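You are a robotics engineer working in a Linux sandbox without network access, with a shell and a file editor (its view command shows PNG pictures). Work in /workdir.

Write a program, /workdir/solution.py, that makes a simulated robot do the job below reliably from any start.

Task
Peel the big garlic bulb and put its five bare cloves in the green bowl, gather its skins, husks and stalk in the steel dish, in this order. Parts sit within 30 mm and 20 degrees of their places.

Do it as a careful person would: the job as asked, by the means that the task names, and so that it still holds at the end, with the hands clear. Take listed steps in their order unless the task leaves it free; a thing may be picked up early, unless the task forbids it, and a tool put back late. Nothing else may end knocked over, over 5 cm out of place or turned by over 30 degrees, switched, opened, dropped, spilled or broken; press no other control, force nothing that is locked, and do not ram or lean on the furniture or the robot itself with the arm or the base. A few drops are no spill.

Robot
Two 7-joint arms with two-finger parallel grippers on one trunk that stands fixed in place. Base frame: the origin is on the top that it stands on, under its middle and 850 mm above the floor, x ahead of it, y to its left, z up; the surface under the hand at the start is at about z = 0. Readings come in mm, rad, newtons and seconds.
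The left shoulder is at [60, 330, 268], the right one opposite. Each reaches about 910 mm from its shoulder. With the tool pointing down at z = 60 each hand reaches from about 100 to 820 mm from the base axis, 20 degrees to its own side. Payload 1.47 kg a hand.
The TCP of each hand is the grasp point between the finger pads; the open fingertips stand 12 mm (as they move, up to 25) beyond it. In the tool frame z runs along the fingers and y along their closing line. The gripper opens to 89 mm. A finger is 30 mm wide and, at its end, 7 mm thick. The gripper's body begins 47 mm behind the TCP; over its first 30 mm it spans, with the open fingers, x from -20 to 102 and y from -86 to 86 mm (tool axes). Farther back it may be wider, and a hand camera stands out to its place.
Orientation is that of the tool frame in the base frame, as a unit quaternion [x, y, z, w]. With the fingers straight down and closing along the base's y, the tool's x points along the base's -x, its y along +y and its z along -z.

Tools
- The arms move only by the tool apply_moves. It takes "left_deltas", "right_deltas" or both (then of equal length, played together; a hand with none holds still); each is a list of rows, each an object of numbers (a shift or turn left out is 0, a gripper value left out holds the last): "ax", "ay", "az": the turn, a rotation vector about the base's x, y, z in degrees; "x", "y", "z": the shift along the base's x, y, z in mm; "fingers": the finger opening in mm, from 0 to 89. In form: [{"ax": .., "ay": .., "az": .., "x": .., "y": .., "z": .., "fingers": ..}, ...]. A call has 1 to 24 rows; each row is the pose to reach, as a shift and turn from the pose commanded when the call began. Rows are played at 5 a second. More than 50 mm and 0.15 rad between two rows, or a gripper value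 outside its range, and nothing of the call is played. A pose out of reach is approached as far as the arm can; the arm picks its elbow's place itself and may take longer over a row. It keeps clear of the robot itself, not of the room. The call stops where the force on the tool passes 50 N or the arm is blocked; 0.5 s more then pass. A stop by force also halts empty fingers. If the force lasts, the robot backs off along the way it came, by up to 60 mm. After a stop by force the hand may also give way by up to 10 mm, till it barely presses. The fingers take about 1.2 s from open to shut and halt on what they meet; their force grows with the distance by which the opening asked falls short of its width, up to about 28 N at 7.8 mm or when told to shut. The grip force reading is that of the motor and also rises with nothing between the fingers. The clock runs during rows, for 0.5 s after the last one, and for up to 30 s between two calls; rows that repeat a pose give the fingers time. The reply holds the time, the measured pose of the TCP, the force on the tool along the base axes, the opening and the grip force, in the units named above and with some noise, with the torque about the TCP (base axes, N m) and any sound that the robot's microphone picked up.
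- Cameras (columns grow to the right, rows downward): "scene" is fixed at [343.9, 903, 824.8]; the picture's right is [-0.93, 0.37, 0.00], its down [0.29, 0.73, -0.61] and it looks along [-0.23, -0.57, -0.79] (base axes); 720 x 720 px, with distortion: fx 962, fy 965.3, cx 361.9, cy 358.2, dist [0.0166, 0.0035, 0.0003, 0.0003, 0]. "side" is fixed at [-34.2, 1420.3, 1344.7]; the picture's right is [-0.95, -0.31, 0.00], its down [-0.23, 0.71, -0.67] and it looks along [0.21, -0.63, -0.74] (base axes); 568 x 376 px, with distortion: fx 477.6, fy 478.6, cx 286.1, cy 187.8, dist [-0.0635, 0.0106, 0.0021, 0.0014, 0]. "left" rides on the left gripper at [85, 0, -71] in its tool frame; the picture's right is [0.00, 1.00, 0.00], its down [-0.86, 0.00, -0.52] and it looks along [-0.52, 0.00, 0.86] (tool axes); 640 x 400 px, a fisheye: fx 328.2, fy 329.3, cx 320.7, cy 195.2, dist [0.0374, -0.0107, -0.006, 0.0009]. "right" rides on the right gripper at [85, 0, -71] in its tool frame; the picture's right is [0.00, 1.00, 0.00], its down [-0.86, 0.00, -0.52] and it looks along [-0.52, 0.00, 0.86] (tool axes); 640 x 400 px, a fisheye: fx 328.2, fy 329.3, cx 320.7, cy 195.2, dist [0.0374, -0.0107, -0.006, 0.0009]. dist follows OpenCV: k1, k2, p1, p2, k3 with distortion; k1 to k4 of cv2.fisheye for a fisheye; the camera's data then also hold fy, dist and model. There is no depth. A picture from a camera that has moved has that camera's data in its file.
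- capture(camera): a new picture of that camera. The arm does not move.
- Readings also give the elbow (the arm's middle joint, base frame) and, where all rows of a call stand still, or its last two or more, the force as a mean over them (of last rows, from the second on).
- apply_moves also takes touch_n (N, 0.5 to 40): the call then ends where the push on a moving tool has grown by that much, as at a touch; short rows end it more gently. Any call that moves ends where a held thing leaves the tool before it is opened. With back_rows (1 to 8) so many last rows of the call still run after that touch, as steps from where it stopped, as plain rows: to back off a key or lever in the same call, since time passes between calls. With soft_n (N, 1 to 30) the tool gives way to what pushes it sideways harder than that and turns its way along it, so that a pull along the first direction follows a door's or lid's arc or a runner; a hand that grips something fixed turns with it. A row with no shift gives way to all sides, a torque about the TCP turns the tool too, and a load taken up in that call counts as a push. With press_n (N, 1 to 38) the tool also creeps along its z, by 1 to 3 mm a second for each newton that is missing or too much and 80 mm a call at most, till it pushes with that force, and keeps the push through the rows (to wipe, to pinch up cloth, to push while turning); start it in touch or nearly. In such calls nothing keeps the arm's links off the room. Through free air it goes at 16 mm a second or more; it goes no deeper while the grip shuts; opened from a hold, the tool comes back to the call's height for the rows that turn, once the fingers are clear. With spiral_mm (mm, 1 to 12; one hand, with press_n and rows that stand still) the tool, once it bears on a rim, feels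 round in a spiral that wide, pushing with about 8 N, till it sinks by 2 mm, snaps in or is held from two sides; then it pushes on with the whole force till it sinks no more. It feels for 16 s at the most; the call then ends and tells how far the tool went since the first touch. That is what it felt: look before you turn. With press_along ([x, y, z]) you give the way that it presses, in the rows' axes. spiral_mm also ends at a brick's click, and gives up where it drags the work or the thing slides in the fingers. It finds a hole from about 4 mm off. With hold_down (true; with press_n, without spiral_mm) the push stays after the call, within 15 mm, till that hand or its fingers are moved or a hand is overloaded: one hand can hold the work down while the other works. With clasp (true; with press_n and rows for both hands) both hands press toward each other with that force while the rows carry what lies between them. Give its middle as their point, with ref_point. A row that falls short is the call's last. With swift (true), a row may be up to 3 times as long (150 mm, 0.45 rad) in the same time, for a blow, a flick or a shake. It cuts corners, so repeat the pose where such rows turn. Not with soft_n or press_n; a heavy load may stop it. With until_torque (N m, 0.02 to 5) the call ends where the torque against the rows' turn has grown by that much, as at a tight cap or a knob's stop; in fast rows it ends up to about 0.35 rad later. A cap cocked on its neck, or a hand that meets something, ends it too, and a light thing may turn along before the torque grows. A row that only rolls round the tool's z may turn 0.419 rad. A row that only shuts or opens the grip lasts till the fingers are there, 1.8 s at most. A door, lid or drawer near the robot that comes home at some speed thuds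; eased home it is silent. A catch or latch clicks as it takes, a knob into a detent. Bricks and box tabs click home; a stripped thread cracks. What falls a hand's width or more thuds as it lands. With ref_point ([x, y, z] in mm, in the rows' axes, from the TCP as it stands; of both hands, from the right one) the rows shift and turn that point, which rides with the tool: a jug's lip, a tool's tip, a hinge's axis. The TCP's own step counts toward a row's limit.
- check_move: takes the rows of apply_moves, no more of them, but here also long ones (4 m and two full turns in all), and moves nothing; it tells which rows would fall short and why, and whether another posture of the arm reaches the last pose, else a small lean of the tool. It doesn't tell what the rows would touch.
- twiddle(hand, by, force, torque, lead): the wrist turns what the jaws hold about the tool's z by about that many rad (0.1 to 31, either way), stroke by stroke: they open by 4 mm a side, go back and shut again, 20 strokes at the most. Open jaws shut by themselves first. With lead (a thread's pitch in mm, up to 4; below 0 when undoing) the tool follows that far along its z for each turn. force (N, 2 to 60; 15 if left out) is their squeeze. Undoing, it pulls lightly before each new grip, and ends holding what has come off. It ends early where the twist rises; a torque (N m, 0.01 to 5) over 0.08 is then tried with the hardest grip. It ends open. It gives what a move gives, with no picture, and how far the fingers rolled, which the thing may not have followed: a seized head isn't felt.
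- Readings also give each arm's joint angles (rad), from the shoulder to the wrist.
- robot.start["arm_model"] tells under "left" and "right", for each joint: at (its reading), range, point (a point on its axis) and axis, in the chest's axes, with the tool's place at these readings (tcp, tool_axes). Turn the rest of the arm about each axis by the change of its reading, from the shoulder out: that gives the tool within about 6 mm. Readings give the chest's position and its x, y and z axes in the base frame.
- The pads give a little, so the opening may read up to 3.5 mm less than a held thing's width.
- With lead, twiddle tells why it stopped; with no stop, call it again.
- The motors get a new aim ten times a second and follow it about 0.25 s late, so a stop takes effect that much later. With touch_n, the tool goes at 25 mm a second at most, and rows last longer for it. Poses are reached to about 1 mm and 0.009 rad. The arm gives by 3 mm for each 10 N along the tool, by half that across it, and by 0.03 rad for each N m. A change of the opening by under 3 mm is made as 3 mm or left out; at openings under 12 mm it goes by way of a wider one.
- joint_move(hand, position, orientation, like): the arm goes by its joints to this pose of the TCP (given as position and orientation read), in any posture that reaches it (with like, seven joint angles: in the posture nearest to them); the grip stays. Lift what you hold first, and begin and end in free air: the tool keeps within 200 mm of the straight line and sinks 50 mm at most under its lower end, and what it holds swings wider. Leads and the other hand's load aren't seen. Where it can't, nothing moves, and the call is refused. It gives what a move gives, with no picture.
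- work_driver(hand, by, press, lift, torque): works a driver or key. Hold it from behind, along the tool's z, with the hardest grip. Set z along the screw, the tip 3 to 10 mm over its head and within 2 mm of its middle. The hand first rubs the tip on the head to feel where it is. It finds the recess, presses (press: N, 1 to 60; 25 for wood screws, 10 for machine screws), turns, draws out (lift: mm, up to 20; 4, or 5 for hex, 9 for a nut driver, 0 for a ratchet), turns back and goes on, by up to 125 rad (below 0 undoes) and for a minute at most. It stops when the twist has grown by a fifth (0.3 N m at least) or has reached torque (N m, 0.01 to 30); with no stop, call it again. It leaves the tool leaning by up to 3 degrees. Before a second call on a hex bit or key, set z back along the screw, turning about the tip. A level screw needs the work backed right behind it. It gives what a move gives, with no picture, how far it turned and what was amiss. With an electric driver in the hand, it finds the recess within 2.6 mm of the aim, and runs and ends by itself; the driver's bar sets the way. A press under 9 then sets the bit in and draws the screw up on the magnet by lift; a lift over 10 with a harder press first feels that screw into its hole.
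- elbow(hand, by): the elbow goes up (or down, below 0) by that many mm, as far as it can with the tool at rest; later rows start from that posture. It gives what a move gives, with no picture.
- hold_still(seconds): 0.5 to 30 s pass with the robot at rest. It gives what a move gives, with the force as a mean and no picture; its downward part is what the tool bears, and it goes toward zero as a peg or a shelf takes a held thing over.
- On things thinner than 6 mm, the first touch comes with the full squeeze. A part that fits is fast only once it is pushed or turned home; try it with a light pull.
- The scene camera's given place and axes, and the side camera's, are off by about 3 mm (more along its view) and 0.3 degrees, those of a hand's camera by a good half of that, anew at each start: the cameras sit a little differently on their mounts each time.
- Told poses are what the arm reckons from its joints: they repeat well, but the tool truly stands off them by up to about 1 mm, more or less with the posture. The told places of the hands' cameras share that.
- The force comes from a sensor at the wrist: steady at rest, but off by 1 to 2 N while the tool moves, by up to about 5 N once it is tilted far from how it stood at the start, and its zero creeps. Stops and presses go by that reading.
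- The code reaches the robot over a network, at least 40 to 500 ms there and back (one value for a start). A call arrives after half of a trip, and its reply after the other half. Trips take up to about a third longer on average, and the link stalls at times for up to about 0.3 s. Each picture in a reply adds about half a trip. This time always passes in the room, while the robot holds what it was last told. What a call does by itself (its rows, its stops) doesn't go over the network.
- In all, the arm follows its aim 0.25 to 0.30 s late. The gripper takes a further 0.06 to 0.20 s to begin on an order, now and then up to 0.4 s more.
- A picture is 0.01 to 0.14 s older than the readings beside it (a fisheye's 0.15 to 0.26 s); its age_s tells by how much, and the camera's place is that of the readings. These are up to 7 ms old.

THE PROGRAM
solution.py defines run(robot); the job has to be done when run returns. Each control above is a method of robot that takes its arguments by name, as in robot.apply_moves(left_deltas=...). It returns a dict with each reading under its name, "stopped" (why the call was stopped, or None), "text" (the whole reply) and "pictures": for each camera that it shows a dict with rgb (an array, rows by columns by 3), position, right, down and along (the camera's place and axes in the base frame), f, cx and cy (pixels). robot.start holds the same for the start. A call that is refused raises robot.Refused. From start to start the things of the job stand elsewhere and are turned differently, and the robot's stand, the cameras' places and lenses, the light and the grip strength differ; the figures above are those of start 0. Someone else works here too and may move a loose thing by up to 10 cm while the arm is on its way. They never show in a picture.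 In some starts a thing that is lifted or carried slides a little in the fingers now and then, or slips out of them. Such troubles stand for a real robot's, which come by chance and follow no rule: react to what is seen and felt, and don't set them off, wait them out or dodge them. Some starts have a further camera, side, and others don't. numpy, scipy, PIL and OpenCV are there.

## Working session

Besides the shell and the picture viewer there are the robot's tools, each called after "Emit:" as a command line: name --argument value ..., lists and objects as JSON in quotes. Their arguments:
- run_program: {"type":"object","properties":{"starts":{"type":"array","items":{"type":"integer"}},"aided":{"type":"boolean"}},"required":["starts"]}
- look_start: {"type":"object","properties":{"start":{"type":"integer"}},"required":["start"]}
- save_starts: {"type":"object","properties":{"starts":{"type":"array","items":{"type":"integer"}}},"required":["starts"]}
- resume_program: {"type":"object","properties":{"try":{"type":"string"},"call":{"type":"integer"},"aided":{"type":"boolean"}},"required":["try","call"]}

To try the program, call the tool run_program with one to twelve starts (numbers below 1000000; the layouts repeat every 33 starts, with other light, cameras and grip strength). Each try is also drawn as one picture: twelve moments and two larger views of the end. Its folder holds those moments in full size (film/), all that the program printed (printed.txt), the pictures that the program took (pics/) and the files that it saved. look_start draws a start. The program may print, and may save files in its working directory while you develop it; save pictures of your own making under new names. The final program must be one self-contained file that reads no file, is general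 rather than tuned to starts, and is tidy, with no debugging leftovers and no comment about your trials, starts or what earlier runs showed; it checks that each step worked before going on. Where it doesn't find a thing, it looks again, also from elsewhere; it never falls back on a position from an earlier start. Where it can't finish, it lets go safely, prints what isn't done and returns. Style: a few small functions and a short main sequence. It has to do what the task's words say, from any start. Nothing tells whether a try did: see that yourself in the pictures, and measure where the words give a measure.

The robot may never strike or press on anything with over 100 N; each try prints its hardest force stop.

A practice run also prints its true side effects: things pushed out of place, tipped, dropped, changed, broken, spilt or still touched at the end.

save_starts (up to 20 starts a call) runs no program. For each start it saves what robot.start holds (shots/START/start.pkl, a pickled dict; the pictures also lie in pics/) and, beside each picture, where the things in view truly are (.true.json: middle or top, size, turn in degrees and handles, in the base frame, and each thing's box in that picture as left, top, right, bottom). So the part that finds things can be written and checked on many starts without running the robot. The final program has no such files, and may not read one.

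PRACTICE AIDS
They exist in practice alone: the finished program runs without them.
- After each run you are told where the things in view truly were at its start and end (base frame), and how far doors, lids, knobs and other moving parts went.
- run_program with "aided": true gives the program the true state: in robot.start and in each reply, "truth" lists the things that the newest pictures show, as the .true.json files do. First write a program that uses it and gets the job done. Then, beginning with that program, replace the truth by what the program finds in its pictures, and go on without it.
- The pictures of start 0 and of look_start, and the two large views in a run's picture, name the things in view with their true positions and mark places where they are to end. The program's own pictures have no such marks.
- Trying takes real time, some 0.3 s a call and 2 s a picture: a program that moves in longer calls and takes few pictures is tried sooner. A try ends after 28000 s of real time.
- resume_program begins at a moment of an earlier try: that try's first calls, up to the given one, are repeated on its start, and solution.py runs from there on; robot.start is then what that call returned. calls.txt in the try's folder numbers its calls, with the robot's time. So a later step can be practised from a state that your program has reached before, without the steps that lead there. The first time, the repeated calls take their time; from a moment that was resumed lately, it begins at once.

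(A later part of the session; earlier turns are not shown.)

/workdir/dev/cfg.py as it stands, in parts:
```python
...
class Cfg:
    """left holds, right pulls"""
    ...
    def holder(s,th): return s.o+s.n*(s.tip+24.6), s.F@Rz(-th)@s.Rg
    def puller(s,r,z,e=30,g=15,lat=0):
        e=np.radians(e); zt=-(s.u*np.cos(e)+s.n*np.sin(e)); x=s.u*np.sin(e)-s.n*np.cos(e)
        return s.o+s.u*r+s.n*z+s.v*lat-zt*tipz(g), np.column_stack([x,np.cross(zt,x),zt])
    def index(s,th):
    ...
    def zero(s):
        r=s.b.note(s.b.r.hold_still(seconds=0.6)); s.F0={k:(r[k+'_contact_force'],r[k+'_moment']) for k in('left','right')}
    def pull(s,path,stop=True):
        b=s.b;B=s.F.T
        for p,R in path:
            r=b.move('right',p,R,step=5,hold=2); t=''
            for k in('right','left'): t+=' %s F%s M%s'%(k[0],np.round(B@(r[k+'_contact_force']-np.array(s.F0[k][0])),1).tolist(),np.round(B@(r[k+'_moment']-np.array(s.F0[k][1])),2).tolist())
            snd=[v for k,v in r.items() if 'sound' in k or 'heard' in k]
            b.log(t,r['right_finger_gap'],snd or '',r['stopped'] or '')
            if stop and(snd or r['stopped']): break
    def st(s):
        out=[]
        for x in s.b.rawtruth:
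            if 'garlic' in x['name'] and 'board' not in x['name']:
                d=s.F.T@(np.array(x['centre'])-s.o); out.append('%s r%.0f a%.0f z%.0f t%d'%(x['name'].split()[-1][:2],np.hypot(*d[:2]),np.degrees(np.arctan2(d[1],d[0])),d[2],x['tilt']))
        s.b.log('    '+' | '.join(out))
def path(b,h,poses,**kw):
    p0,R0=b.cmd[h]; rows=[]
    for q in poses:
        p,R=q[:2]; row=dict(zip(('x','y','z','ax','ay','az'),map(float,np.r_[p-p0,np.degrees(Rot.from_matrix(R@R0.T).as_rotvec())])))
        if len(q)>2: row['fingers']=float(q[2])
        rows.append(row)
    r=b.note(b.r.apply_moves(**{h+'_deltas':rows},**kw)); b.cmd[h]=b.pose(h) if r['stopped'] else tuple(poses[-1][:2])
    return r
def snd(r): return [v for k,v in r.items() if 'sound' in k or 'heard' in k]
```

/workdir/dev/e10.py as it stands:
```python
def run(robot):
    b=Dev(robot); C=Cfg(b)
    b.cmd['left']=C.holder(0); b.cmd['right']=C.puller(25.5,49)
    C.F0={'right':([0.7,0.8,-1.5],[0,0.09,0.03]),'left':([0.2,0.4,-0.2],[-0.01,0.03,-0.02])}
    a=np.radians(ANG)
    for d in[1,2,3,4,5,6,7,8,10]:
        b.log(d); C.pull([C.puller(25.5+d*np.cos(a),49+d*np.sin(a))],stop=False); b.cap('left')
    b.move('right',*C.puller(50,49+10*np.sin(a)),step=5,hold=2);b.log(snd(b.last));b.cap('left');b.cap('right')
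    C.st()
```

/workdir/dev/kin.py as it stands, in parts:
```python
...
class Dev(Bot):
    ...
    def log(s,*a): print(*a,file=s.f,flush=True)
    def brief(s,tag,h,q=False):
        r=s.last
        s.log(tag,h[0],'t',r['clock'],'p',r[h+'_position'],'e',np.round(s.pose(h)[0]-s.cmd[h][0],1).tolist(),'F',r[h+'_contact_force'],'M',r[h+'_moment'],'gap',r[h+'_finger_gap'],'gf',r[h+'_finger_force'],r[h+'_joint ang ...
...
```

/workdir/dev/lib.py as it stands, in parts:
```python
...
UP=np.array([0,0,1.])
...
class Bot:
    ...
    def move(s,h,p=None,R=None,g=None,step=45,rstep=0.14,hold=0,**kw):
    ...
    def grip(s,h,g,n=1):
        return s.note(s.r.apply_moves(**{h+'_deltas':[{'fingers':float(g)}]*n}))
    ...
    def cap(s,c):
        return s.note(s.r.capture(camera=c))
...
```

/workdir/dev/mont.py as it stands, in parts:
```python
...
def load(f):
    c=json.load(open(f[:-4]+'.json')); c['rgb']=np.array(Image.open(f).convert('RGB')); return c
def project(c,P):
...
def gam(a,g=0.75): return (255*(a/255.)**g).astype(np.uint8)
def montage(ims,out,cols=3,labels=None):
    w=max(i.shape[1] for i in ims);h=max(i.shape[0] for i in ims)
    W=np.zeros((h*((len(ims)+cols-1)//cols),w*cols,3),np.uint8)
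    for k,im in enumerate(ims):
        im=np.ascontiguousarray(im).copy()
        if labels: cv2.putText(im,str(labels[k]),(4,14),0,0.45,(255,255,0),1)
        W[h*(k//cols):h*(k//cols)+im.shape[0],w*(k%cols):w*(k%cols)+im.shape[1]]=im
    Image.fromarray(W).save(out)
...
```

Emit:
resume_program --try "runs/018_start9" --call 34 --aided true

```text
start 9: the program ran to its end; ended at 70 s after 21 calls; force stops 0; side effects: big garlic is still touched; big skin is still touched; picture: runs/022_start9/film.png
truly, at the start (base frame, mm): bowl middle [217.0, -211.0, 34.0], turned -115.0 degrees; steel dish middle [254.0, 211.0, 30.0], turned 60.0 degrees; purple garlic husk middle [239.0, -25.0, 38.0], turned -78.0 degrees; purple garlic husk middle [245.0, -8.0, 38.0], turned -78.0 degrees; purple garlic husk middle [233.0, 6.0, 38.0], turned -78.0 degrees; purple garlic husk middle [212.0, -2.0, 38.0], turned -78.0 degrees; purple garlic husk middle [217.0, -27.0, 38.0], turned -78.0 degrees; big garlic skin middle [232.0, -27.0, 32.0], turned -78.0 degrees; big garlic skin middle [226.0, 4.0, 32.0], turned -78.0 degrees; big garlic stalk middle [229.0, -11.0, 52.0], turned -78.0 degrees; little garlic board middle [229.0, -11.0, 4.0], turned -78.0 degrees
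truly, at the end (base frame, mm): bowl middle [217.0, -211.0, 34.0], turned -115.0 degrees; big garlic clove middle [366.0, -12.0, 55.0], turned -79.0 degrees; big garlic clove middle [366.0, 12.0, 39.0], turned -90.0 degrees; steel dish middle [254.0, 211.0, 30.0], turned 60.0 degrees; purple garlic husk middle [366.0, -7.0, 65.0], turned -85.0 degrees; purple garlic husk middle [377.0, 6.0, 57.0], turned -90.0 degrees; purple garlic husk middle [367.0, 19.0, 48.0], turned -90.0 degrees; purple garlic husk middle [345.0, 17.0, 50.0], turned -90.0 degrees; purple garlic husk middle [345.0, -5.0, 64.0], turned -91.0 degrees; big garlic skin middle [359.0, -30.0, 75.0], turned -90.0 degrees; big garlic skin middle [359.0, 31.0, 14.0], turned -85.0 degrees; big garlic stalk middle [360.0, 13.0, 68.0], turned -90.0 degrees; little garlic board middle [229.0, -11.0, 4.0], turned -78.0 degrees
```

```bash
cd /workdir; D=$(ls -d runs/* | tail -1); echo $D; cat $D/log.txt | paste - - ; (cat dev/lib.py dev/kin.py dev/cfg.py dev/e10.py; echo ANG=0) > solution.py
```

```text
runs/022_start9
1	 r F[-0.2, 0.4, 0.0] M[0.01, 0.02, -0.02] l F[0.2, -1.1, -0.2] M[0.08, 0.0, -0.01] 18.9 ['pop'] 
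2	 r F[-0.4, 0.5, -0.8] M[0.0, -0.04, -0.01] l F[0.1, -0.8, 0.6] M[0.03, -0.03, -0.01] 18.9  
3	 r F[-2.4, 0.4, -0.2] M[-0.01, 0.0, -0.03] l F[2.2, -0.9, 0.1] M[0.04, -0.13, -0.0] 18.9 ['snap'] 
4	 r F[-2.4, 0.6, -1.4] M[-0.02, -0.05, -0.01] l F[1.9, -1.0, 1.0] M[0.06, -0.15, 0.0] 18.9  
5	 r F[-3.0, 0.2, -0.2] M[0.02, 0.08, -0.02] l F[3.4, -0.5, 0.3] M[-0.0, -0.13, -0.01] 18.9 ['pop, pop, pop, pop'] 
6	 r F[-3.5, 0.5, -0.1] M[0.01, 0.07, -0.0] l F[3.7, -0.7, -0.2] M[0.03, -0.21, -0.01] 18.9  
7	 r F[-4.3, 0.9, -1.1] M[0.0, 0.06, -0.01] l F[4.4, -1.2, 0.9] M[-0.0, -0.25, -0.02] 18.9  
8	 r F[-3.3, 1.5, -2.0] M[0.02, 0.01, -0.02] l F[3.6, -1.4, 1.6] M[-0.1, -0.17, -0.03] 18.9 ['pop'] 
10	 r F[-4.0, 1.6, -3.1] M[0.06, -0.03, -0.06] l F[3.8, -2.3, 3.0] M[-0.04, -0.3, -0.03] 18.9  
[]	    cl r17 a21 z29 t34 | cl r15 a156 z27 t31 | hu r18 a20 z41 t34 | hu r17 a87 z39 t32 | hu r17 a155 z38 t31 | hu r19 a-129 z39 t31 | hu r20 a-47 z40 t35 | sk r41 a-1 z37 t30 | sk r42 a-179 z15 t85 | st r0 a0 z52 t31
```

Emit:
resume_program --try "runs/018_start9" --call 34 --aided true

```text
start 9: the program ran to its end; ended at 70 s after 21 calls; force stops 0; side effects: big garlic is still touched; big skin is still touched; picture: runs/023_start9/film.png
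truly, at the start (base frame, mm): bowl middle [217.0, -211.0, 34.0], turned -115.0 degrees; steel dish middle [254.0, 211.0, 30.0], turned 60.0 degrees; purple garlic husk middle [239.0, -25.0, 38.0], turned -78.0 degrees; purple garlic husk middle [245.0, -8.0, 38.0], turned -78.0 degrees; purple garlic husk middle [233.0, 6.0, 38.0], turned -78.0 degrees; purple garlic husk middle [212.0, -2.0, 38.0], turned -78.0 degrees; purple garlic husk middle [217.0, -27.0, 38.0], turned -78.0 degrees; big garlic skin middle [232.0, -27.0, 32.0], turned -78.0 degrees; big garlic skin middle [226.0, 4.0, 32.0], turned -78.0 degrees; big garlic stalk middle [229.0, -11.0, 52.0], turned -78.0 degrees; little garlic board middle [229.0, -11.0, 4.0], turned -78.0 degrees
truly, at the end (base frame, mm): bowl middle [217.0, -211.0, 34.0], turned -115.0 degrees; big garlic clove middle [367.0, -13.0, 53.0], turned -90.0 degrees; steel dish middle [254.0, 211.0, 30.0], turned 60.0 degrees; purple garlic husk middle [367.0, -8.0, 64.0], turned -90.0 degrees; purple garlic husk middle [377.0, 6.0, 56.0], turned -90.0 degrees; purple garlic husk middle [367.0, 19.0, 48.0], turned -90.0 degrees; purple garlic husk middle [345.0, 17.0, 49.0], turned -90.0 degrees; purple garlic husk middle [345.0, -5.0, 62.0], turned -90.0 degrees; big garlic skin middle [359.0, -33.0, 70.0], turned -90.0 degrees; big garlic skin middle [360.0, 16.0, 43.0], turned -90.0 degrees; big garlic stalk middle [360.0, 13.0, 68.0], turned -90.0 degrees; little garlic board middle [229.0, -11.0, 4.0], turned -78.0 degrees
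```

```bash
cd /workdir; D=$(ls -d runs/* | tail -1); echo $D; cat $D/log.txt | paste - -
```

```text
runs/023_start9
1	 r F[-0.2, 0.4, 0.0] M[0.01, 0.02, -0.02] l F[0.2, -1.1, -0.2] M[0.08, 0.0, -0.01] 18.9 ['pop'] 
2	 r F[-0.3, 0.0, 0.1] M[0.02, -0.02, -0.01] l F[0.2, -0.7, -0.1] M[0.08, 0.03, -0.0] 18.9  
3	 r F[-0.1, -0.2, 0.2] M[0.01, -0.03, -0.0] l F[0.0, -0.6, 0.0] M[0.09, 0.0, -0.01] 18.9  
4	 r F[0.0, 0.0, 0.2] M[-0.0, -0.02, 0.01] l F[-0.1, -0.8, -0.2] M[0.13, -0.02, -0.0] 18.9  
5	 r F[-0.2, -0.1, 0.1] M[0.01, -0.01, -0.0] l F[0.3, -0.4, 0.1] M[0.07, 0.04, -0.0] 18.9  
6	 r F[-0.0, 0.0, 0.1] M[0.0, -0.01, 0.0] l F[-0.0, -0.5, -0.2] M[0.09, 0.0, -0.01] 18.9  
7	 r F[-0.1, 0.0, -0.0] M[0.0, 0.01, 0.02] l F[0.1, -0.6, -0.1] M[0.09, 0.01, -0.01] 18.9  
8	 r F[0.2, 0.0, -0.3] M[-0.0, 0.07, 0.01] l F[0.0, -0.7, 0.1] M[0.1, 0.0, -0.0] 18.9  
10	 r F[0.0, 0.1, -0.1] M[-0.0, 0.03, 0.01] l F[0.0, -0.6, -0.1] M[0.09, 0.0, -0.01] 18.9  
[]	    cl r17 a25 z26 t30 | hu r18 a23 z38 t30 | hu r17 a89 z39 t30 | hu r17 a155 z38 t30 | hu r20 a-130 z38 t30 | hu r20 a-49 z38 t30 | sk r42 a-1 z32 t30 | sk r15 a180 z32 t30 | st r0 a0 z52 t30
```

```bash
cd /workdir; (cat dev/lib.py dev/kin.py dev/cfg.py dev/e10.py | sed "s/; b.cap('left')$//"; echo ANG=-20) > solution.py
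```

```text
(no output)
```

Emit:
resume_program --try "runs/018_start9" --call 34

```text
start 9: the program crashed; ended at 67 s after 12 calls; force stops 0; side effects: big garlic is still touched; big skin is still touched; picture: runs/024_start9/film.png
truly, at the start (base frame, mm): bowl middle [217.0, -211.0, 34.0], turned -115.0 degrees; steel dish middle [254.0, 211.0, 30.0], turned 60.0 degrees; purple garlic husk middle [239.0, -25.0, 38.0], turned -78.0 degrees; purple garlic husk middle [245.0, -8.0, 38.0], turned -78.0 degrees; purple garlic husk middle [233.0, 6.0, 38.0], turned -78.0 degrees; purple garlic husk middle [212.0, -2.0, 38.0], turned -78.0 degrees; purple garlic husk middle [217.0, -27.0, 38.0], turned -78.0 degrees; big garlic skin middle [232.0, -27.0, 32.0], turned -78.0 degrees; big garlic skin middle [226.0, 4.0, 32.0], turned -78.0 degrees; big garlic stalk middle [229.0, -11.0, 52.0], turned -78.0 degrees; little garlic board middle [229.0, -11.0, 4.0], turned -78.0 degrees
truly, at the end (base frame, mm): bowl middle [217.0, -211.0, 34.0], turned -115.0 degrees; big garlic clove middle [367.0, -13.0, 53.0], turned -90.0 degrees; steel dish middle [254.0, 211.0, 30.0], turned 60.0 degrees; purple garlic husk middle [367.0, -8.0, 63.0], turned -90.0 degrees; purple garlic husk middle [377.0, 6.0, 56.0], turned -90.0 degrees; purple garlic husk middle [367.0, 20.0, 48.0], turned -90.0 degrees; purple garlic husk middle [345.0, 17.0, 49.0], turned -90.0 degrees; purple garlic husk middle [345.0, -5.0, 62.0], turned -90.0 degrees; big garlic skin middle [359.0, -34.0, 68.0], turned -91.0 degrees; big garlic skin middle [360.0, 16.0, 42.0], turned -90.0 degrees; big garlic stalk middle [360.0, 13.0, 68.0], turned -90.0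 degrees; little garlic board middle [229.0, -11.0, 4.0], turned -78.0 degrees
Traceback (most recent call last):
  File "solution.py", line 201, in run
    C.st()
    ~~~~^^
  File "solution.py", line 180, in st
    for x in s.b.rawtruth:
             ^^^^^^^^^^^^
AttributeError: 'Dev' object has no attribute 'rawtruth'
```

```bash
cd /workdir; D=$(ls -d runs/* | tail -1); echo $D; cat $D/log.txt | paste - -
```

```text
runs/024_start9
1	 r F[-0.5, 0.4, 0.4] M[0.05, -0.04, -0.06] l F[0.3, -1.1, -0.2] M[0.01, 0.0, -0.0] 18.9 ['pop'] 
2	 r F[-0.1, 0.0, 0.3] M[0.0, -0.04, 0.01] l F[0.1, -0.5, 0.2] M[0.08, 0.01, -0.0] 18.9  
3	 r F[-0.2, -0.2, 0.2] M[0.01, -0.04, -0.02] l F[-0.1, -0.6, -0.0] M[0.09, -0.02, -0.01] 18.9  
4	 r F[-0.1, -0.2, 0.2] M[0.02, -0.01, -0.02] l F[-0.3, -0.6, -0.1] M[0.08, -0.04, -0.0] 18.9  
5	 r F[0.0, 0.0, -0.1] M[0.02, 0.05, -0.04] l F[-0.1, -1.0, -0.3] M[0.1, -0.01, -0.0] 18.9  
6	 r F[-0.1, -0.1, -0.1] M[0.01, 0.02, -0.0] l F[0.2, -0.5, 0.1] M[0.08, 0.02, -0.0] 18.9  
7	 r F[-0.1, -0.1, -0.1] M[0.01, 0.02, -0.0] l F[0.0, -0.7, -0.1] M[0.1, 0.0, -0.0] 18.9  
8	 r F[0.1, -0.1, -0.2] M[0.0, 0.04, -0.01] l F[-0.2, -0.7, -0.1] M[0.12, -0.03, 0.0] 18.9  
10	 r F[-0.1, 0.6, 0.4] M[-0.0, 0.0, 0.04] l F[0.2, -0.9, -0.2] M[0.05, 0.02, -0.01] 18.9  
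[]	
```

```bash
cd /workdir; cat > dev/e11.py <<'E'
def lay(b,C,xy,z):
    p,R=b.cmd['right']
    b.move('right',[xy[0],xy[1],max(p[2],z+20)],R,step=30); r=b.move('right',[xy[0],xy[1],z-25],R,step=5,touch_n=1.5); b.brief('touch','right')
    b.grip('right',40); b.cap('right'); b.st(); b.move('right',b.cmd['right'][0]-R[:,2]*50+UP*20,R,step=25)
def run(robot):
    b=Dev(robot); C=Cfg(b)
    b.cmd['left']=C.holder(0); b.cmd['right']=C.puller(25.5,49)
    C.F0={'right':([0.7,0.8,-1.5],[0,0.09,0.03]),'left':([0.2,0.4,-0.2],[-0.01,0.03,-0.02])}
    P=[C.puller(25.5+d,49-min(d*0.25,2)) for d in(1,2,4,6,9,13,18,24,32,42,55)]
    r=path(b,'right',P); b.log('pull',snd(r))
    lay(b,C,(460,-110),60)
    b.move('right',*C.puller(70,75),g=30); C.index(180)
    b.move('right',*C.puller(25.5,49),step=10,hold=1); r=b.grip('right',0); b.brief('grip','right')
    r=path(b,'right',P); b.log('pull',snd(r))
    lay(b,C,(370,-110),60)
    b.move('right',*C.puller(45,60),g=50)
    for th in(162,126,108,90,72,54,36,18):
        C.index(th); b.cap('right')
    b.cap('left'); C.st()
E
cat dev/lib.py dev/kin.py dev/cfg.py dev/e11.py > solution.py
```

```text
(no output)
```

Emit:
resume_program --try "runs/018_start9" --call 34 --aided true

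```text
start 9: the program ran to its end; ended at 108 s after 43 calls; force stops 0; side effects: big garlic is still touched; picture: runs/025_start9/film.png
truly, at the start (base frame, mm): bowl middle [217.0, -211.0, 34.0], turned -115.0 degrees; steel dish middle [254.0, 211.0, 30.0], turned 60.0 degrees; purple garlic husk middle [239.0, -25.0, 38.0], turned -78.0 degrees; purple garlic husk middle [245.0, -8.0, 38.0], turned -78.0 degrees; purple garlic husk middle [233.0, 6.0, 38.0], turned -78.0 degrees; purple garlic husk middle [212.0, -2.0, 38.0], turned -78.0 degrees; purple garlic husk middle [217.0, -27.0, 38.0], turned -78.0 degrees; big garlic skin middle [232.0, -27.0, 32.0], turned -78.0 degrees; big garlic skin middle [226.0, 4.0, 32.0], turned -78.0 degrees; big garlic stalk middle [229.0, -11.0, 52.0], turned -78.0 degrees; little garlic board middle [229.0, -11.0, 4.0], turned -78.0 degrees
truly, at the end (base frame, mm): bowl middle [217.0, -211.0, 34.0], turned -115.0 degrees; big garlic clove middle [464.0, -133.0, 14.0], turned -90.0 degrees; big garlic clove middle [375.0, -4.0, 47.0], turned -111.0 degrees; big garlic clove middle [351.0, 13.0, 37.0], turned -111.0 degrees; big garlic clove middle [343.0, -6.0, 48.0], turned -111.0 degrees; steel dish middle [254.0, 211.0, 30.0], turned 60.0 degrees; purple garlic husk middle [465.0, -145.0, 14.0], turned -90.0 degrees; purple garlic husk middle [376.0, 1.0, 58.0], turned -111.0 degrees; purple garlic husk middle [372.0, 17.0, 49.0], turned -111.0 degrees; purple garlic husk middle [350.0, 20.0, 47.0], turned -111.0 degrees; purple garlic husk middle [342.0, -1.0, 59.0], turned -111.0 degrees; big garlic skin middle [458.0, -139.0, 14.0], turned -90.0 degrees; big garlic skin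 middle [368.0, -141.0, 14.0], turned 90.0 degrees; big garlic stalk middle [360.0, 13.0, 67.0], turned -111.0 degrees; little garlic board middle [229.0, -11.0, 4.0], turned -78.0 degrees
```

```bash
cd /workdir; D=$(ls -d runs/* | tail -1); echo $D; grep -v index $D/log.txt; wc -l $D/calls.txt; python3 dev/mont.py $(ls $D/pics/*right.png | tail -8) $(ls $D/pics/*left.png | tail -1) -p 360,5,58 -m 42 -s 480 -c 3
```

```text
runs/025_start9
pull ['pop']
touch r t 60.1 p [459.9, -109.7, 67.3] e [0.0, 0.0, 0.0] F [0.6, 0.6, -1.2] M [0.01, 0.09, 0.03] gap 18.9 gf 28.0  stopped in row 14 (right hand): the force on the tool changed by as much as was asked; the commanded pose now lies on the row's line, as far along as the tool got 
    cl 464,-133,14 y-90 t85 | cl 375,0,45 y-90 t30 | cl 346,10,40 y-90 t30 | cl 346,-10,52 y-90 t30 | hu 465,-145,14 y-90 t85 | hu 376,6,56 y-90 t30 | hu 367,20,48 y-90 t30 | hu 345,17,49 y-90 t30 | hu 345,-5,62 y-90 t30 | sk 458,-139,14 y-90 t85 | sk 360,16,42 y-90 t30 | st 360,13,68 y-90 t30
grip r t 72.8 p [360.4, -23.6, 98.6] e [0.4, -0.5, -0.7] F [1.4, 1.0, -1.4] M [0.01, 0.09, 0.03] gap 18.9 gf 27.9   ['pop']
pull []
touch r t 80.5 p [370.0, -110.5, 68.0] e [0.0, 0.0, 0.0] F [0.7, 0.8, -1.7] M [0.03, 0.09, 0.04] gap 18.9 gf 27.4  stopped in row 14 (right hand): the force on the tool changed by as much as was asked; the commanded pose now lies on the row's line, as far along as the tool got 
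    cl 464,-133,14 y-90 t85 | cl 375,-10,51 y90 t30 | hu 465,-145,14 y-90 t85 | hu 345,6,55 y90 t30 | hu 354,-7,63 y90 t30 | hu 376,-5,62 y90 t30 | hu 376,17,49 y90 t30 | sk 458,-139,14 y-90 t85 | sk 368,-141,14 y90 t85 | st 361,13,68 y90 t30
    cl r144 a46 z-67 t85 | cl r16 a73 z26 t30 | cl r18 a-149 z26 t30 | cl r18 a-69 z26 t30 | hu r152 a44 z-73 t85 | hu r17 a71 z38 t30 | hu r17 a137 z38 t30 | hu r19 a-149 z38 t30 | hu r20 a-66 z38 t30 | sk r144 a43 z-70 t85 | sk r107 a4 z-71 t85 | st r0 a180 z52 t30
77 runs/025_start9/calls.txt
```

View /workdir/out/m.png

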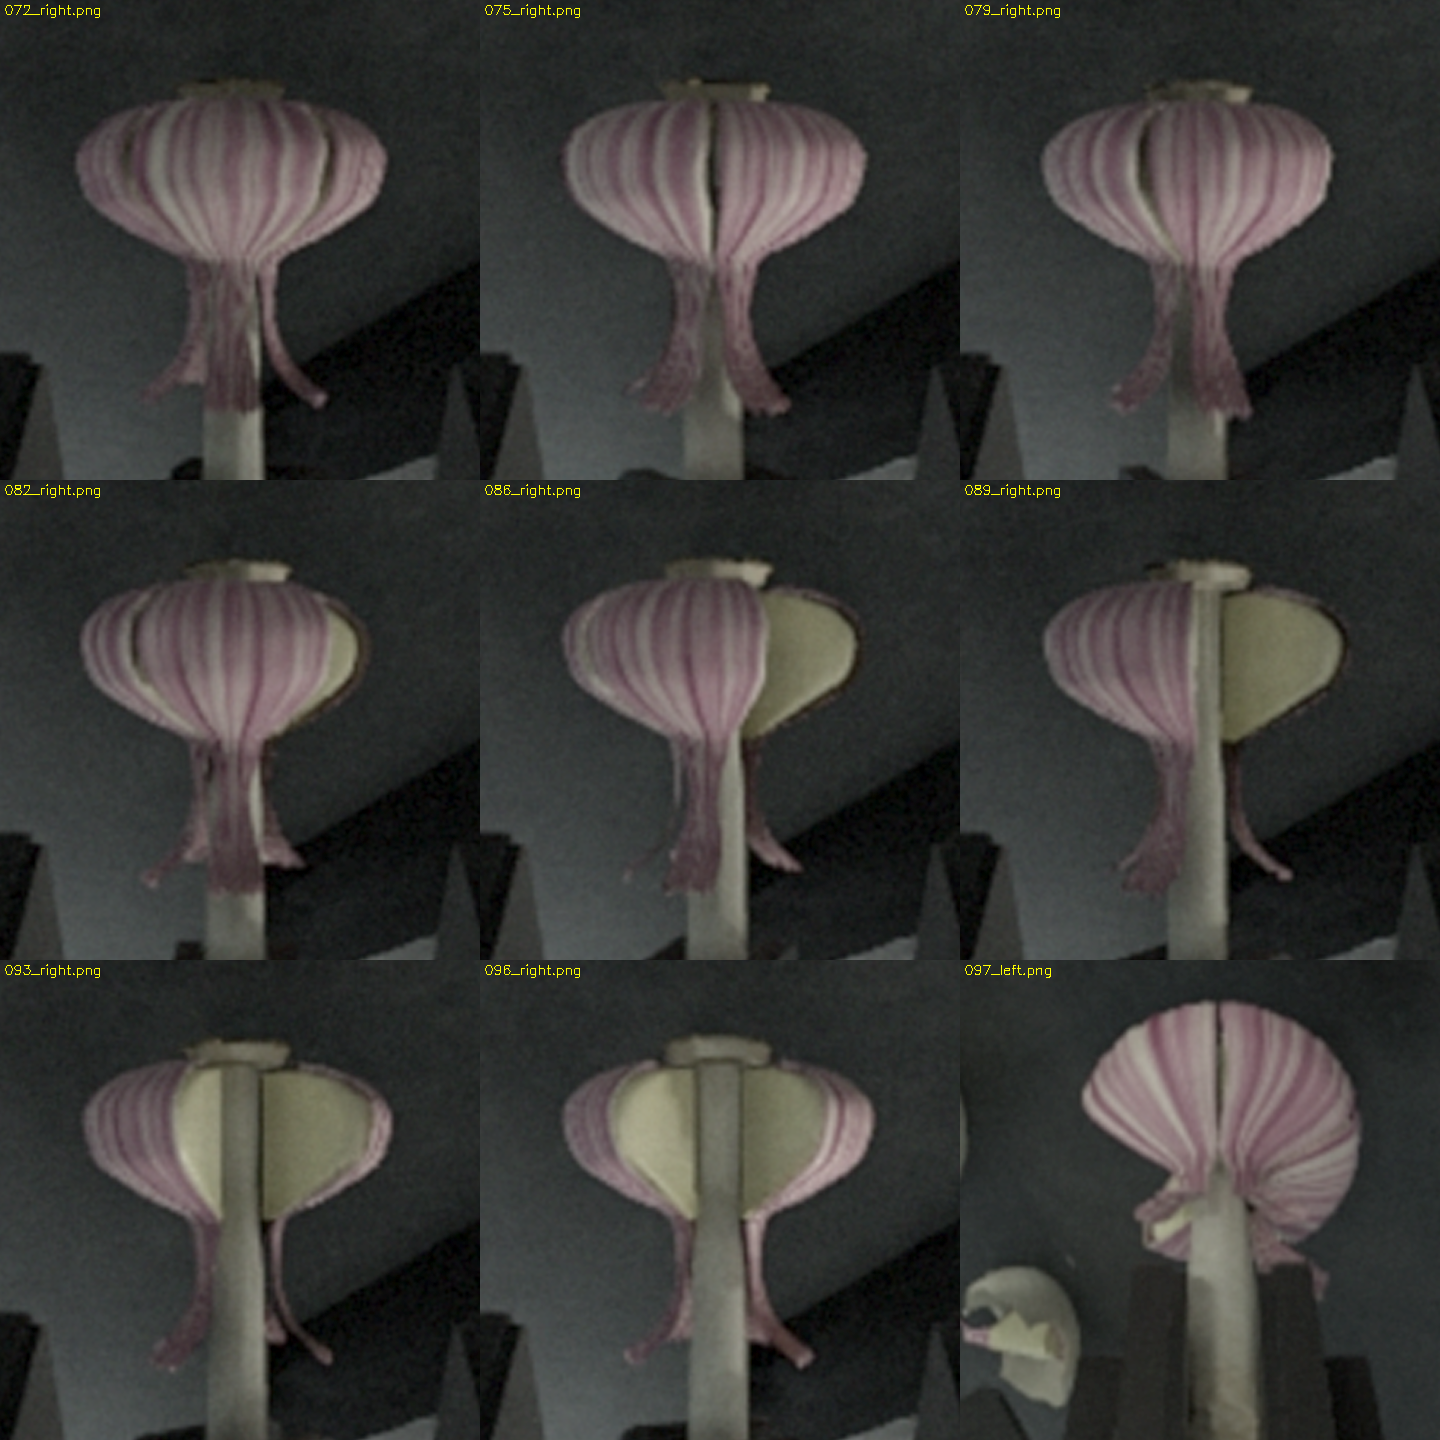

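```bash
cd /workdir; cat > dev/t4.py <<'E'
import sys; sys.path.insert(0,'dev')
from mont import *
t=np.radians(30); n=np.array([0,np.sin(t),np.cos(t)]); u=np.array([0,-np.cos(t),np.sin(t)]); v=np.cross(n,u); o=np.array([360,0,45.])-n*26
def ortho(f,a=90,off=(0,0,0)):
    c=load(f); S=8
    r,z=np.meshgrid(np.arange(-36,36,1/S),np.arange(76,2,-1/S))
    d=u*np.cos(np.radians(a))+v*np.sin(np.radians(a))
    P=o+np.array(off)+r[...,None]*d+z[...,None]*n
    uv=project(c,P.reshape(-1,3)).reshape(r.shape+(2,)).astype(np.float32)
    im=gam(cv2.remap(c['rgb'],uv[...,0],uv[...,1],cv2.INTER_CUBIC),0.7).copy()
    for x in range(-30,31,10): 
        for y in range(10,71,10): cv2.drawMarker(im,((x+36)*S,(76-y)*S),(255,255,0),0,7)
    return im
if __name__=='__main__':
    montage([ortho(f) for f in sys.argv[1:]],'out/m.png',2,sys.argv[1:])
E
python3 dev/t4.py runs/025_start9/pics/089_right.png runs/025_start9/pics/079_right.png runs/025_start9/pics/082_right.png runs/016_start9/pics/017_right.png
```

```text
(no output)
```

View /workdir/out/m.png

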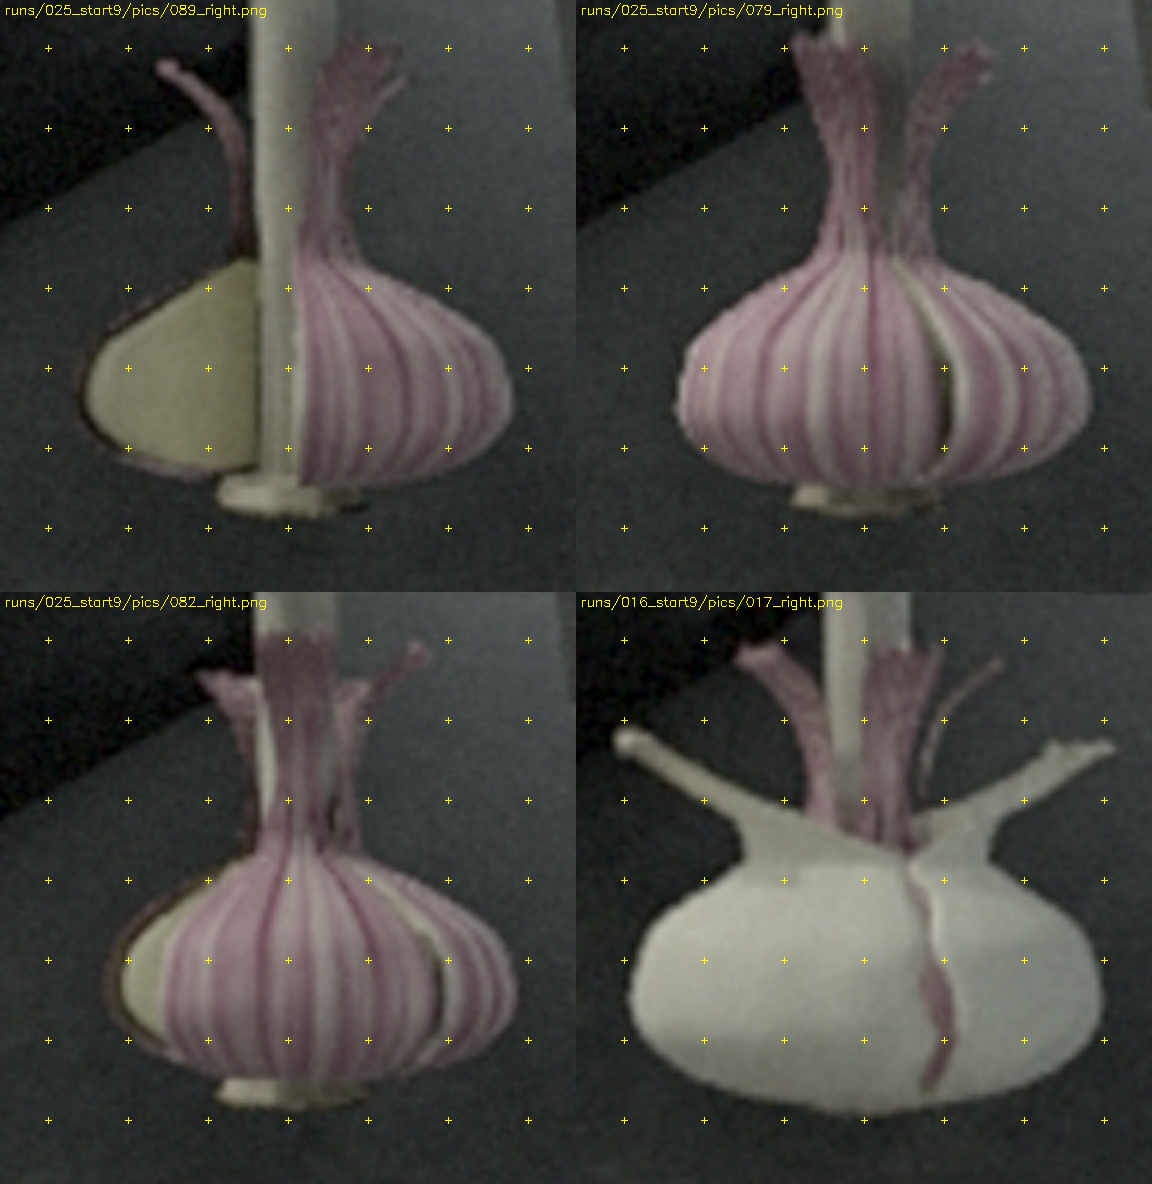

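```bash
cd /workdir; cat > dev/e12.py <<'E'
def run(robot):
    b=Dev(robot); C=Cfg(b)
    b.cmd['left']=C.holder(18)
    C.index(90)
    b.move('right',*C.puller(30,63,15),g=13,step=15); b.move('right',*C.puller(11,58,15),step=5,hold=1); C.zero(); b.brief('at','right',1); b.cap('right')
    r=b.grip('right',0); b.brief('grip','right'); C.pull([b.cmd['right']]); b.cap('right')
    for d in[.7,1.4,2.1,2.8,3.5,4.2,5,6,7,8,10]:
        b.log(d); C.pull([C.puller(11+d,58,15)],stop=False)
    b.move('right',*C.puller(45,58,15),step=5,hold=2);b.log(snd(b.last));b.cap('left');b.cap('right')
    C.st()
E
cat dev/lib.py dev/kin.py dev/cfg.py dev/e12.py > solution.py
```

```text
(no output)
```

Emit:
resume_program --try "runs/025_start9" --call 77 --aided true

```text
start 9: the program ran to its end; ended at 137 s after 23 calls; force stops 0; side effects: big garlic is still touched; big husk is still touched; picture: runs/026_start9/film.png
truly, at the start (base frame, mm): bowl middle [217.0, -211.0, 34.0], turned -115.0 degrees; steel dish middle [254.0, 211.0, 30.0], turned 60.0 degrees; purple garlic husk middle [239.0, -25.0, 38.0], turned -78.0 degrees; purple garlic husk middle [245.0, -8.0, 38.0], turned -78.0 degrees; purple garlic husk middle [233.0, 6.0, 38.0], turned -78.0 degrees; purple garlic husk middle [212.0, -2.0, 38.0], turned -78.0 degrees; purple garlic husk middle [217.0, -27.0, 38.0], turned -78.0 degrees; big garlic skin middle [232.0, -27.0, 32.0], turned -78.0 degrees; big garlic skin middle [226.0, 4.0, 32.0], turned -78.0 degrees; big garlic stalk middle [229.0, -11.0, 52.0], turned -78.0 degrees; little garlic board middle [229.0, -11.0, 4.0], turned -78.0 degrees
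truly, at the end (base frame, mm): bowl middle [217.0, -211.0, 34.0], turned -115.0 degrees; big garlic clove middle [464.0, -133.0, 14.0], turned -90.0 degrees; big garlic clove middle [361.0, -12.0, 53.0], turned 180.0 degrees; big garlic clove middle [376.0, -5.0, 48.0], turned 180.0 degrees; big garlic clove middle [349.0, 13.0, 38.0], turned 180.0 degrees; steel dish middle [254.0, 211.0, 30.0], turned 60.0 degrees; purple garlic husk middle [465.0, -145.0, 14.0], turned -90.0 degrees; purple garlic husk middle [360.0, -37.0, 80.0], turned -179.0 degrees; purple garlic husk middle [377.0, 1.0, 59.0], turned -180.0 degrees; purple garlic husk middle [374.0, 20.0, 48.0], turned 180.0 degrees; purple garlic husk middle [348.0, 20.0, 48.0], turned 180.0 degrees; big garlic skin middle [458.0, -139.0, 14.0], turned -90.0 degrees; big garlic skin middle [368.0, -141.0, 14.0], turned 90.0 degrees; big garlic stalk middle [361.0, 14.0, 67.0], turned 180.0 degrees; little garlic board middle [229.0, -11.0, 4.0], turned -78.0 degrees
```

```bash
cd /workdir; D=$(ls -d runs/* | tail -1); echo $D; cat $D/log.txt | sed -z 's/\n r F/ r F/g'; sed -n 78,88p $D/calls.txt | tr '\n' ';'; python3 dev/mont.py $(ls $D/pics/*right.png | tail -3) -p 360,5,68 -m 42 -s 480 -c 3
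```

```text
runs/026_start9
index 90 l t 110.8 p [360.6, 39.2, 112.5] e [0.6, 0.4, 0.3] F [-0.3, 0.2, -0.4] M [0.0, -0.03, 0.01] gap 10.1 gf 27.5 [1.178, -0.112, -0.504, 2.618, 0.927, 0.447, 1.429]  
at r t 115.1 p [361.1, -11.5, 95.8] e [1.1, -0.3, -0.0] F [0.8, 1.2, -2.0] M [0.1, 0.09, 0.06] gap 13.2 gf 0.1 [0.209, 0.031, 0.422, 2.567, 1.552, 0.599, 0.819]  
grip r t 117.0 p [361.0, -11.5, 95.7] e [1.0, -0.3, -0.1] F [0.8, 1.3, -2.0] M [0.1, 0.09, 0.07] gap 8.8 gf 27.5   ['pop'] r F[-0.0, 0.2, 0.1] M[-0.0, -0.01, 0.04] l F[0.5, -0.2, 0.2] M[0.02, 0.07, -0.0] 8.8  
0.7 r F[0.1, 0.0, -0.2] M[0.01, 0.05, 0.01] l F[0.2, -0.2, -0.0] M[0.04, 0.05, 0.0] 8.8  
1.4 r F[-0.1, -0.1, -0.1] M[0.01, 0.01, -0.0] l F[0.3, -0.2, 0.2] M[0.03, 0.05, 0.01] 8.8  
2.1 r F[0.0, -0.1, -0.1] M[0.0, 0.01, 0.0] l F[0.5, -0.1, 0.4] M[0.01, 0.06, 0.0] 8.8  
2.8 r F[-0.0, -0.2, -0.2] M[0.01, 0.01, 0.01] l F[0.5, -0.2, 0.2] M[0.04, 0.06, 0.0] 8.8  
3.5 r F[0.2, -0.2, 0.1] M[0.01, -0.02, -0.0] l F[0.7, -0.1, 0.2] M[0.03, 0.09, 0.01] 8.8  
4.2 r F[0.0, -0.3, 0.0] M[0.02, -0.01, -0.03] l F[0.3, -0.2, -0.1] M[0.03, 0.04, 0.01] 8.8  
5 r F[0.1, 0.1, 0.1] M[0.01, -0.02, 0.03] l F[0.4, -0.2, 0.2] M[0.02, 0.05, -0.0] 8.8  
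6 r F[0.0, 0.1, -0.1] M[0.0, 0.01, 0.02] l F[0.2, 0.0, 0.2] M[0.0, 0.03, 0.01] 8.8  
7 r F[-0.2, 0.0, -0.1] M[0.0, 0.01, 0.02] l F[0.4, -0.4, 0.3] M[0.06, 0.05, 0.0] 8.8  
8 r F[-0.1, 0.1, -0.2] M[0.0, 0.02, 0.02] l F[0.7, -0.2, 0.4] M[0.03, 0.09, 0.01] 8.8  
10 r F[-0.2, 0.2, 0.0] M[-0.0, -0.02, 0.04] l F[0.4, -0.3, 0.2] M[0.05, 0.05, 0.01] 8.8  
[]
    cl r144 a46 z-67 t85 | cl r14 a4 z27 t30 | cl r17 a70 z26 t30 | cl r18 a-143 z26 t30 | hu r152 a44 z-73 t85 | hu r50 a0 z38 t32 | hu r18 a70 z39 t30 | hu r21 a138 z39 t30 | hu r20 a-143 z39 t30 | sk r144 a43 z-70 t85 | sk r107 a4 z-71 t85 | st r2 a138 z52 t30
78 109.6 s apply_moves;79 110.8 s apply_moves;80 112.0 s apply_moves;81 113.7 s apply_moves;82 115.1 s hold_still;83 115.3 s capture;84 117.0 s apply_moves;85 118.4 s apply_moves;86 118.6 s capture;87 120.1 s apply_moves;88 121.5 s apply_moves;
```

View /workdir/out/m.png

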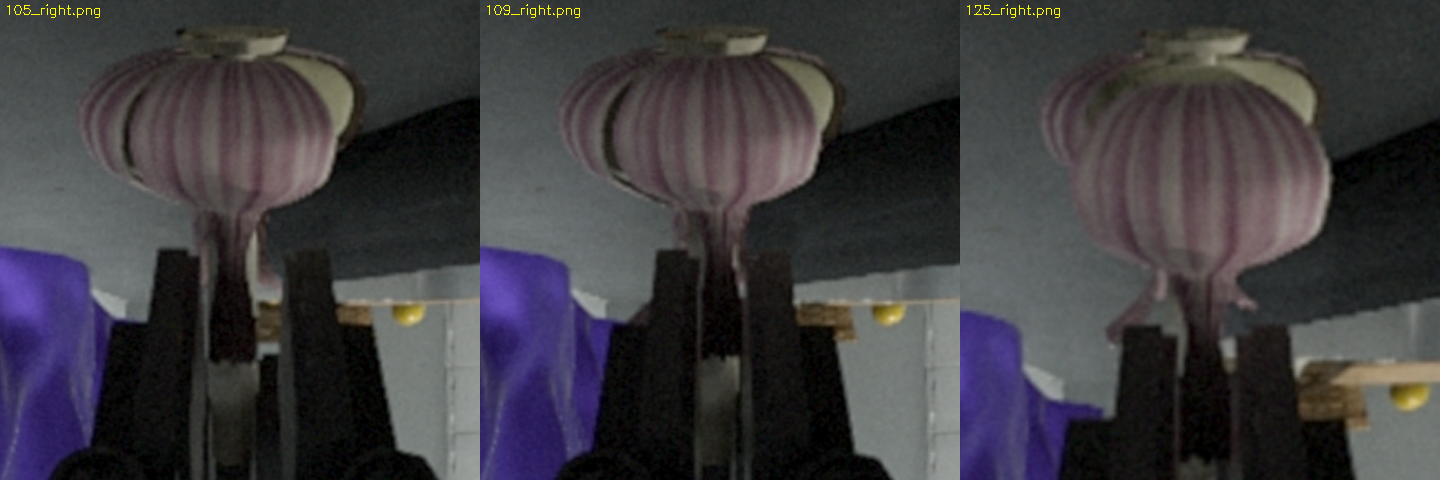

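```bash
cd /workdir; cat > dev/e10.py <<'E'
def run(robot):
    b=Dev(robot); C=Cfg(b)
    b.cmd['left']=C.holder(0); b.cmd['right']=C.puller(25.5,49)
    C.F0={'right':([0.7,0.8,-1.5],[0,0.09,0.03]),'left':([0.2,0.4,-0.2],[-0.01,0.03,-0.02])}
    def lg(r): b.log(np.round(C.F.T@(r['right_position']-C.puller(25.5,49)[0]),1),np.round(C.F.T@(r['left_position']-C.holder(0)[0]),1),np.round(C.F.T@(np.array(r['right_contact_force'])-C.F0['right'][0]),1),snd(r))
    lg(robot.start) if 'right_position' in robot.start else 0
    lg(path(b,'right',[C.puller(25.5+d,49-d/4) for d in(1,2)]))
    lg(path(b,'right',[C.puller(25.5+d,49-d/4) for d in(3,)]))
    lg(path(b,'right',[C.puller(25.5+d,49-d/4) for d in(4,)]))
    lg(path(b,'right',[C.puller(25.5+d,49-d/4) for d in(6,)]))
    lg(path(b,'right',[C.puller(25.5+d,47) for d in(8,12,20,30)]))
    b.cap('left'); C.st()
E
cat dev/lib.py dev/kin.py dev/cfg.py dev/e10.py > solution.py
```

```text
(no output)
```

Emit:
resume_program --try "runs/018_start9" --call 33 --aided true

```text
start 9: the program ran to its end; ended at 58 s after 6 calls; force stops 0; side effects: big garlic is still touched; big skin is still touched; picture: runs/027_start9/film.png
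truly, at the start (base frame, mm): bowl middle [217.0, -211.0, 34.0], turned -115.0 degrees; steel dish middle [254.0, 211.0, 30.0], turned 60.0 degrees; purple garlic husk middle [239.0, -25.0, 38.0], turned -78.0 degrees; purple garlic husk middle [245.0, -8.0, 38.0], turned -78.0 degrees; purple garlic husk middle [233.0, 6.0, 38.0], turned -78.0 degrees; purple garlic husk middle [212.0, -2.0, 38.0], turned -78.0 degrees; purple garlic husk middle [217.0, -27.0, 38.0], turned -78.0 degrees; big garlic skin middle [232.0, -27.0, 32.0], turned -78.0 degrees; big garlic skin middle [226.0, 4.0, 32.0], turned -78.0 degrees; big garlic stalk middle [229.0, -11.0, 52.0], turned -78.0 degrees; little garlic board middle [229.0, -11.0, 4.0], turned -78.0 degrees
truly, at the end (base frame, mm): bowl middle [217.0, -211.0, 34.0], turned -115.0 degrees; big garlic clove middle [365.0, -40.0, 67.0], turned -91.0 degrees; big garlic clove middle [375.0, 0.0, 46.0], turned -90.0 degrees; steel dish middle [254.0, 211.0, 30.0], turned 60.0 degrees; purple garlic husk middle [366.0, -35.0, 77.0], turned -91.0 degrees; purple garlic husk middle [376.0, 6.0, 56.0], turned -90.0 degrees; purple garlic husk middle [367.0, 19.0, 48.0], turned -90.0 degrees; purple garlic husk middle [345.0, 17.0, 49.0], turned -90.0 degrees; purple garlic husk middle [345.0, -5.0, 62.0], turned -90.0 degrees; big garlic skin middle [359.0, -38.0, 72.0], turned -91.0 degrees; big garlic skin middle [360.0, 16.0, 42.0], turned -90.0 degrees; big garlic stalk middle [360.0, 13.0, 68.0], turned -90.0 degrees; little garlic board middle [229.0, -11.0, 4.0], turned -78.0 degrees
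```

```bash
cd /workdir; D=$(ls -d runs/* | tail -1); echo $D; cat $D/log.txt
```

```text
runs/027_start9
[-0.5  0.8 -0.1] [0.6 0.2 0.2] [-0.1  0.3  0.2] []
[1.  0.6 0. ] [1.4 0.  0.4] [-1.9  1.2  1.3] []
[ 3.3  0.1 -1. ] [-0.4  0.7  0.5] [-0.3  0.   0.2] ['pop']
[ 3.6  0.8 -1.8] [-0.2  0.5  0.5] [-0.   0.   0.1] []
[ 5.9  0.3 -1.4] [-0.2  0.5  0.5] [ 0.  -0.1 -0.1] []
[30.  0. -2.] [-0.2  0.5  0.5] [-0.3  0.  -0.3] []
    cl r45 a6 z24 t30 | cl r15 a90 z26 t30 | hu r47 a7 z36 t30 | hu r16 a89 z39 t30 | hu r17 a155 z38 t30 | hu r20 a-130 z38 t30 | hu r20 a-49 z38 t30 | sk r46 a-1 z30 t30 | sk r15 a180 z31 t30 | st r0 a0 z52 t30
```

```bash
cd /workdir; cat >> dev/cfg.py <<'E'
def lg(C,tag=''):
    b=C.b; r=b.last; B=C.F.T
    t=str(tag)
    for k in('right','left'):
        t+=' %s e%s F%s M%s'%(k[0],np.round(B@(r[k+'_position']-b.cmd[k][0]),1).tolist(),np.round(B@(r[k+'_contact_force']-np.array(C.F0[k][0])),1).tolist(),np.round(B@(r[k+'_moment']-np.array(C.F0[k][1])),2).tolist())
    b.log(t.replace(', ',' '),r['right_finger_gap'],snd(r) or '',r['stopped'] or '')
    return snd(r)
E
cat > dev/e10.py <<'E'
def run(robot):
    b=Dev(robot); C=Cfg(b)
    b.cmd['left']=C.holder(0); b.cmd['right']=C.puller(25.5,49)
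    C.F0={'right':([0.7,0.8,-1.5],[0,0.09,0.03]),'left':([0.2,0.4,-0.2],[-0.01,0.03,-0.02])}
    lg(C,'start')
    n=0
    for th in(1,2,3,4,5,6,7,8,10,12):
        path(b,'left',[C.holder(th)]*3)
        if lg(C,th) or n: n+=1
        if n>3: break
    for d in(2,4,6,10):
        path(b,'right',[C.puller(25.5+d,49-min(d/5,2))]*3); lg(C,'r%d'%d)
    path(b,'right',[C.puller(25.5+d,47) for d in(14,20,30)]); lg(C)
    b.cap('left'); C.st()
E
cat dev/lib.py dev/kin.py dev/cfg.py dev/e10.py > solution.py
```

```text
(no output)
```

Emit:
resume_program --try "runs/018_start9" --call 33 --aided true

```text
start 9: the program ran to its end; ended at 67 s after 12 calls; force stops 0; side effects: big garlic is still touched; big skin is still touched; picture: runs/028_start9/film.png
truly, at the start (base frame, mm): bowl middle [217.0, -211.0, 34.0], turned -115.0 degrees; steel dish middle [254.0, 211.0, 30.0], turned 60.0 degrees; purple garlic husk middle [239.0, -25.0, 38.0], turned -78.0 degrees; purple garlic husk middle [245.0, -8.0, 38.0], turned -78.0 degrees; purple garlic husk middle [233.0, 6.0, 38.0], turned -78.0 degrees; purple garlic husk middle [212.0, -2.0, 38.0], turned -78.0 degrees; purple garlic husk middle [217.0, -27.0, 38.0], turned -78.0 degrees; big garlic skin middle [232.0, -27.0, 32.0], turned -78.0 degrees; big garlic skin middle [226.0, 4.0, 32.0], turned -78.0 degrees; big garlic stalk middle [229.0, -11.0, 52.0], turned -78.0 degrees; little garlic board middle [229.0, -11.0, 4.0], turned -78.0 degrees
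truly, at the end (base frame, mm): bowl middle [217.0, -211.0, 34.0], turned -115.0 degrees; big garlic clove middle [366.0, -40.0, 66.0], turned -96.0 degrees; big garlic clove middle [375.0, -1.0, 46.0], turned -96.0 degrees; steel dish middle [254.0, 211.0, 30.0], turned 60.0 degrees; purple garlic husk middle [366.0, -36.0, 77.0], turned -96.0 degrees; purple garlic husk middle [376.0, 4.0, 56.0], turned -96.0 degrees; purple garlic husk middle [368.0, 19.0, 48.0], turned -96.0 degrees; purple garlic husk middle [346.0, 18.0, 48.0], turned -96.0 degrees; purple garlic husk middle [344.0, -4.0, 61.0], turned -96.0 degrees; big garlic skin middle [359.0, -38.0, 72.0], turned -91.0 degrees; big garlic skin middle [361.0, 16.0, 42.0], turned -96.0 degrees; big garlic stalk middle [360.0, 13.0, 68.0], turned -96.0 degrees; little garlic board middle [229.0, -11.0, 4.0], turned -78.0 degrees
```

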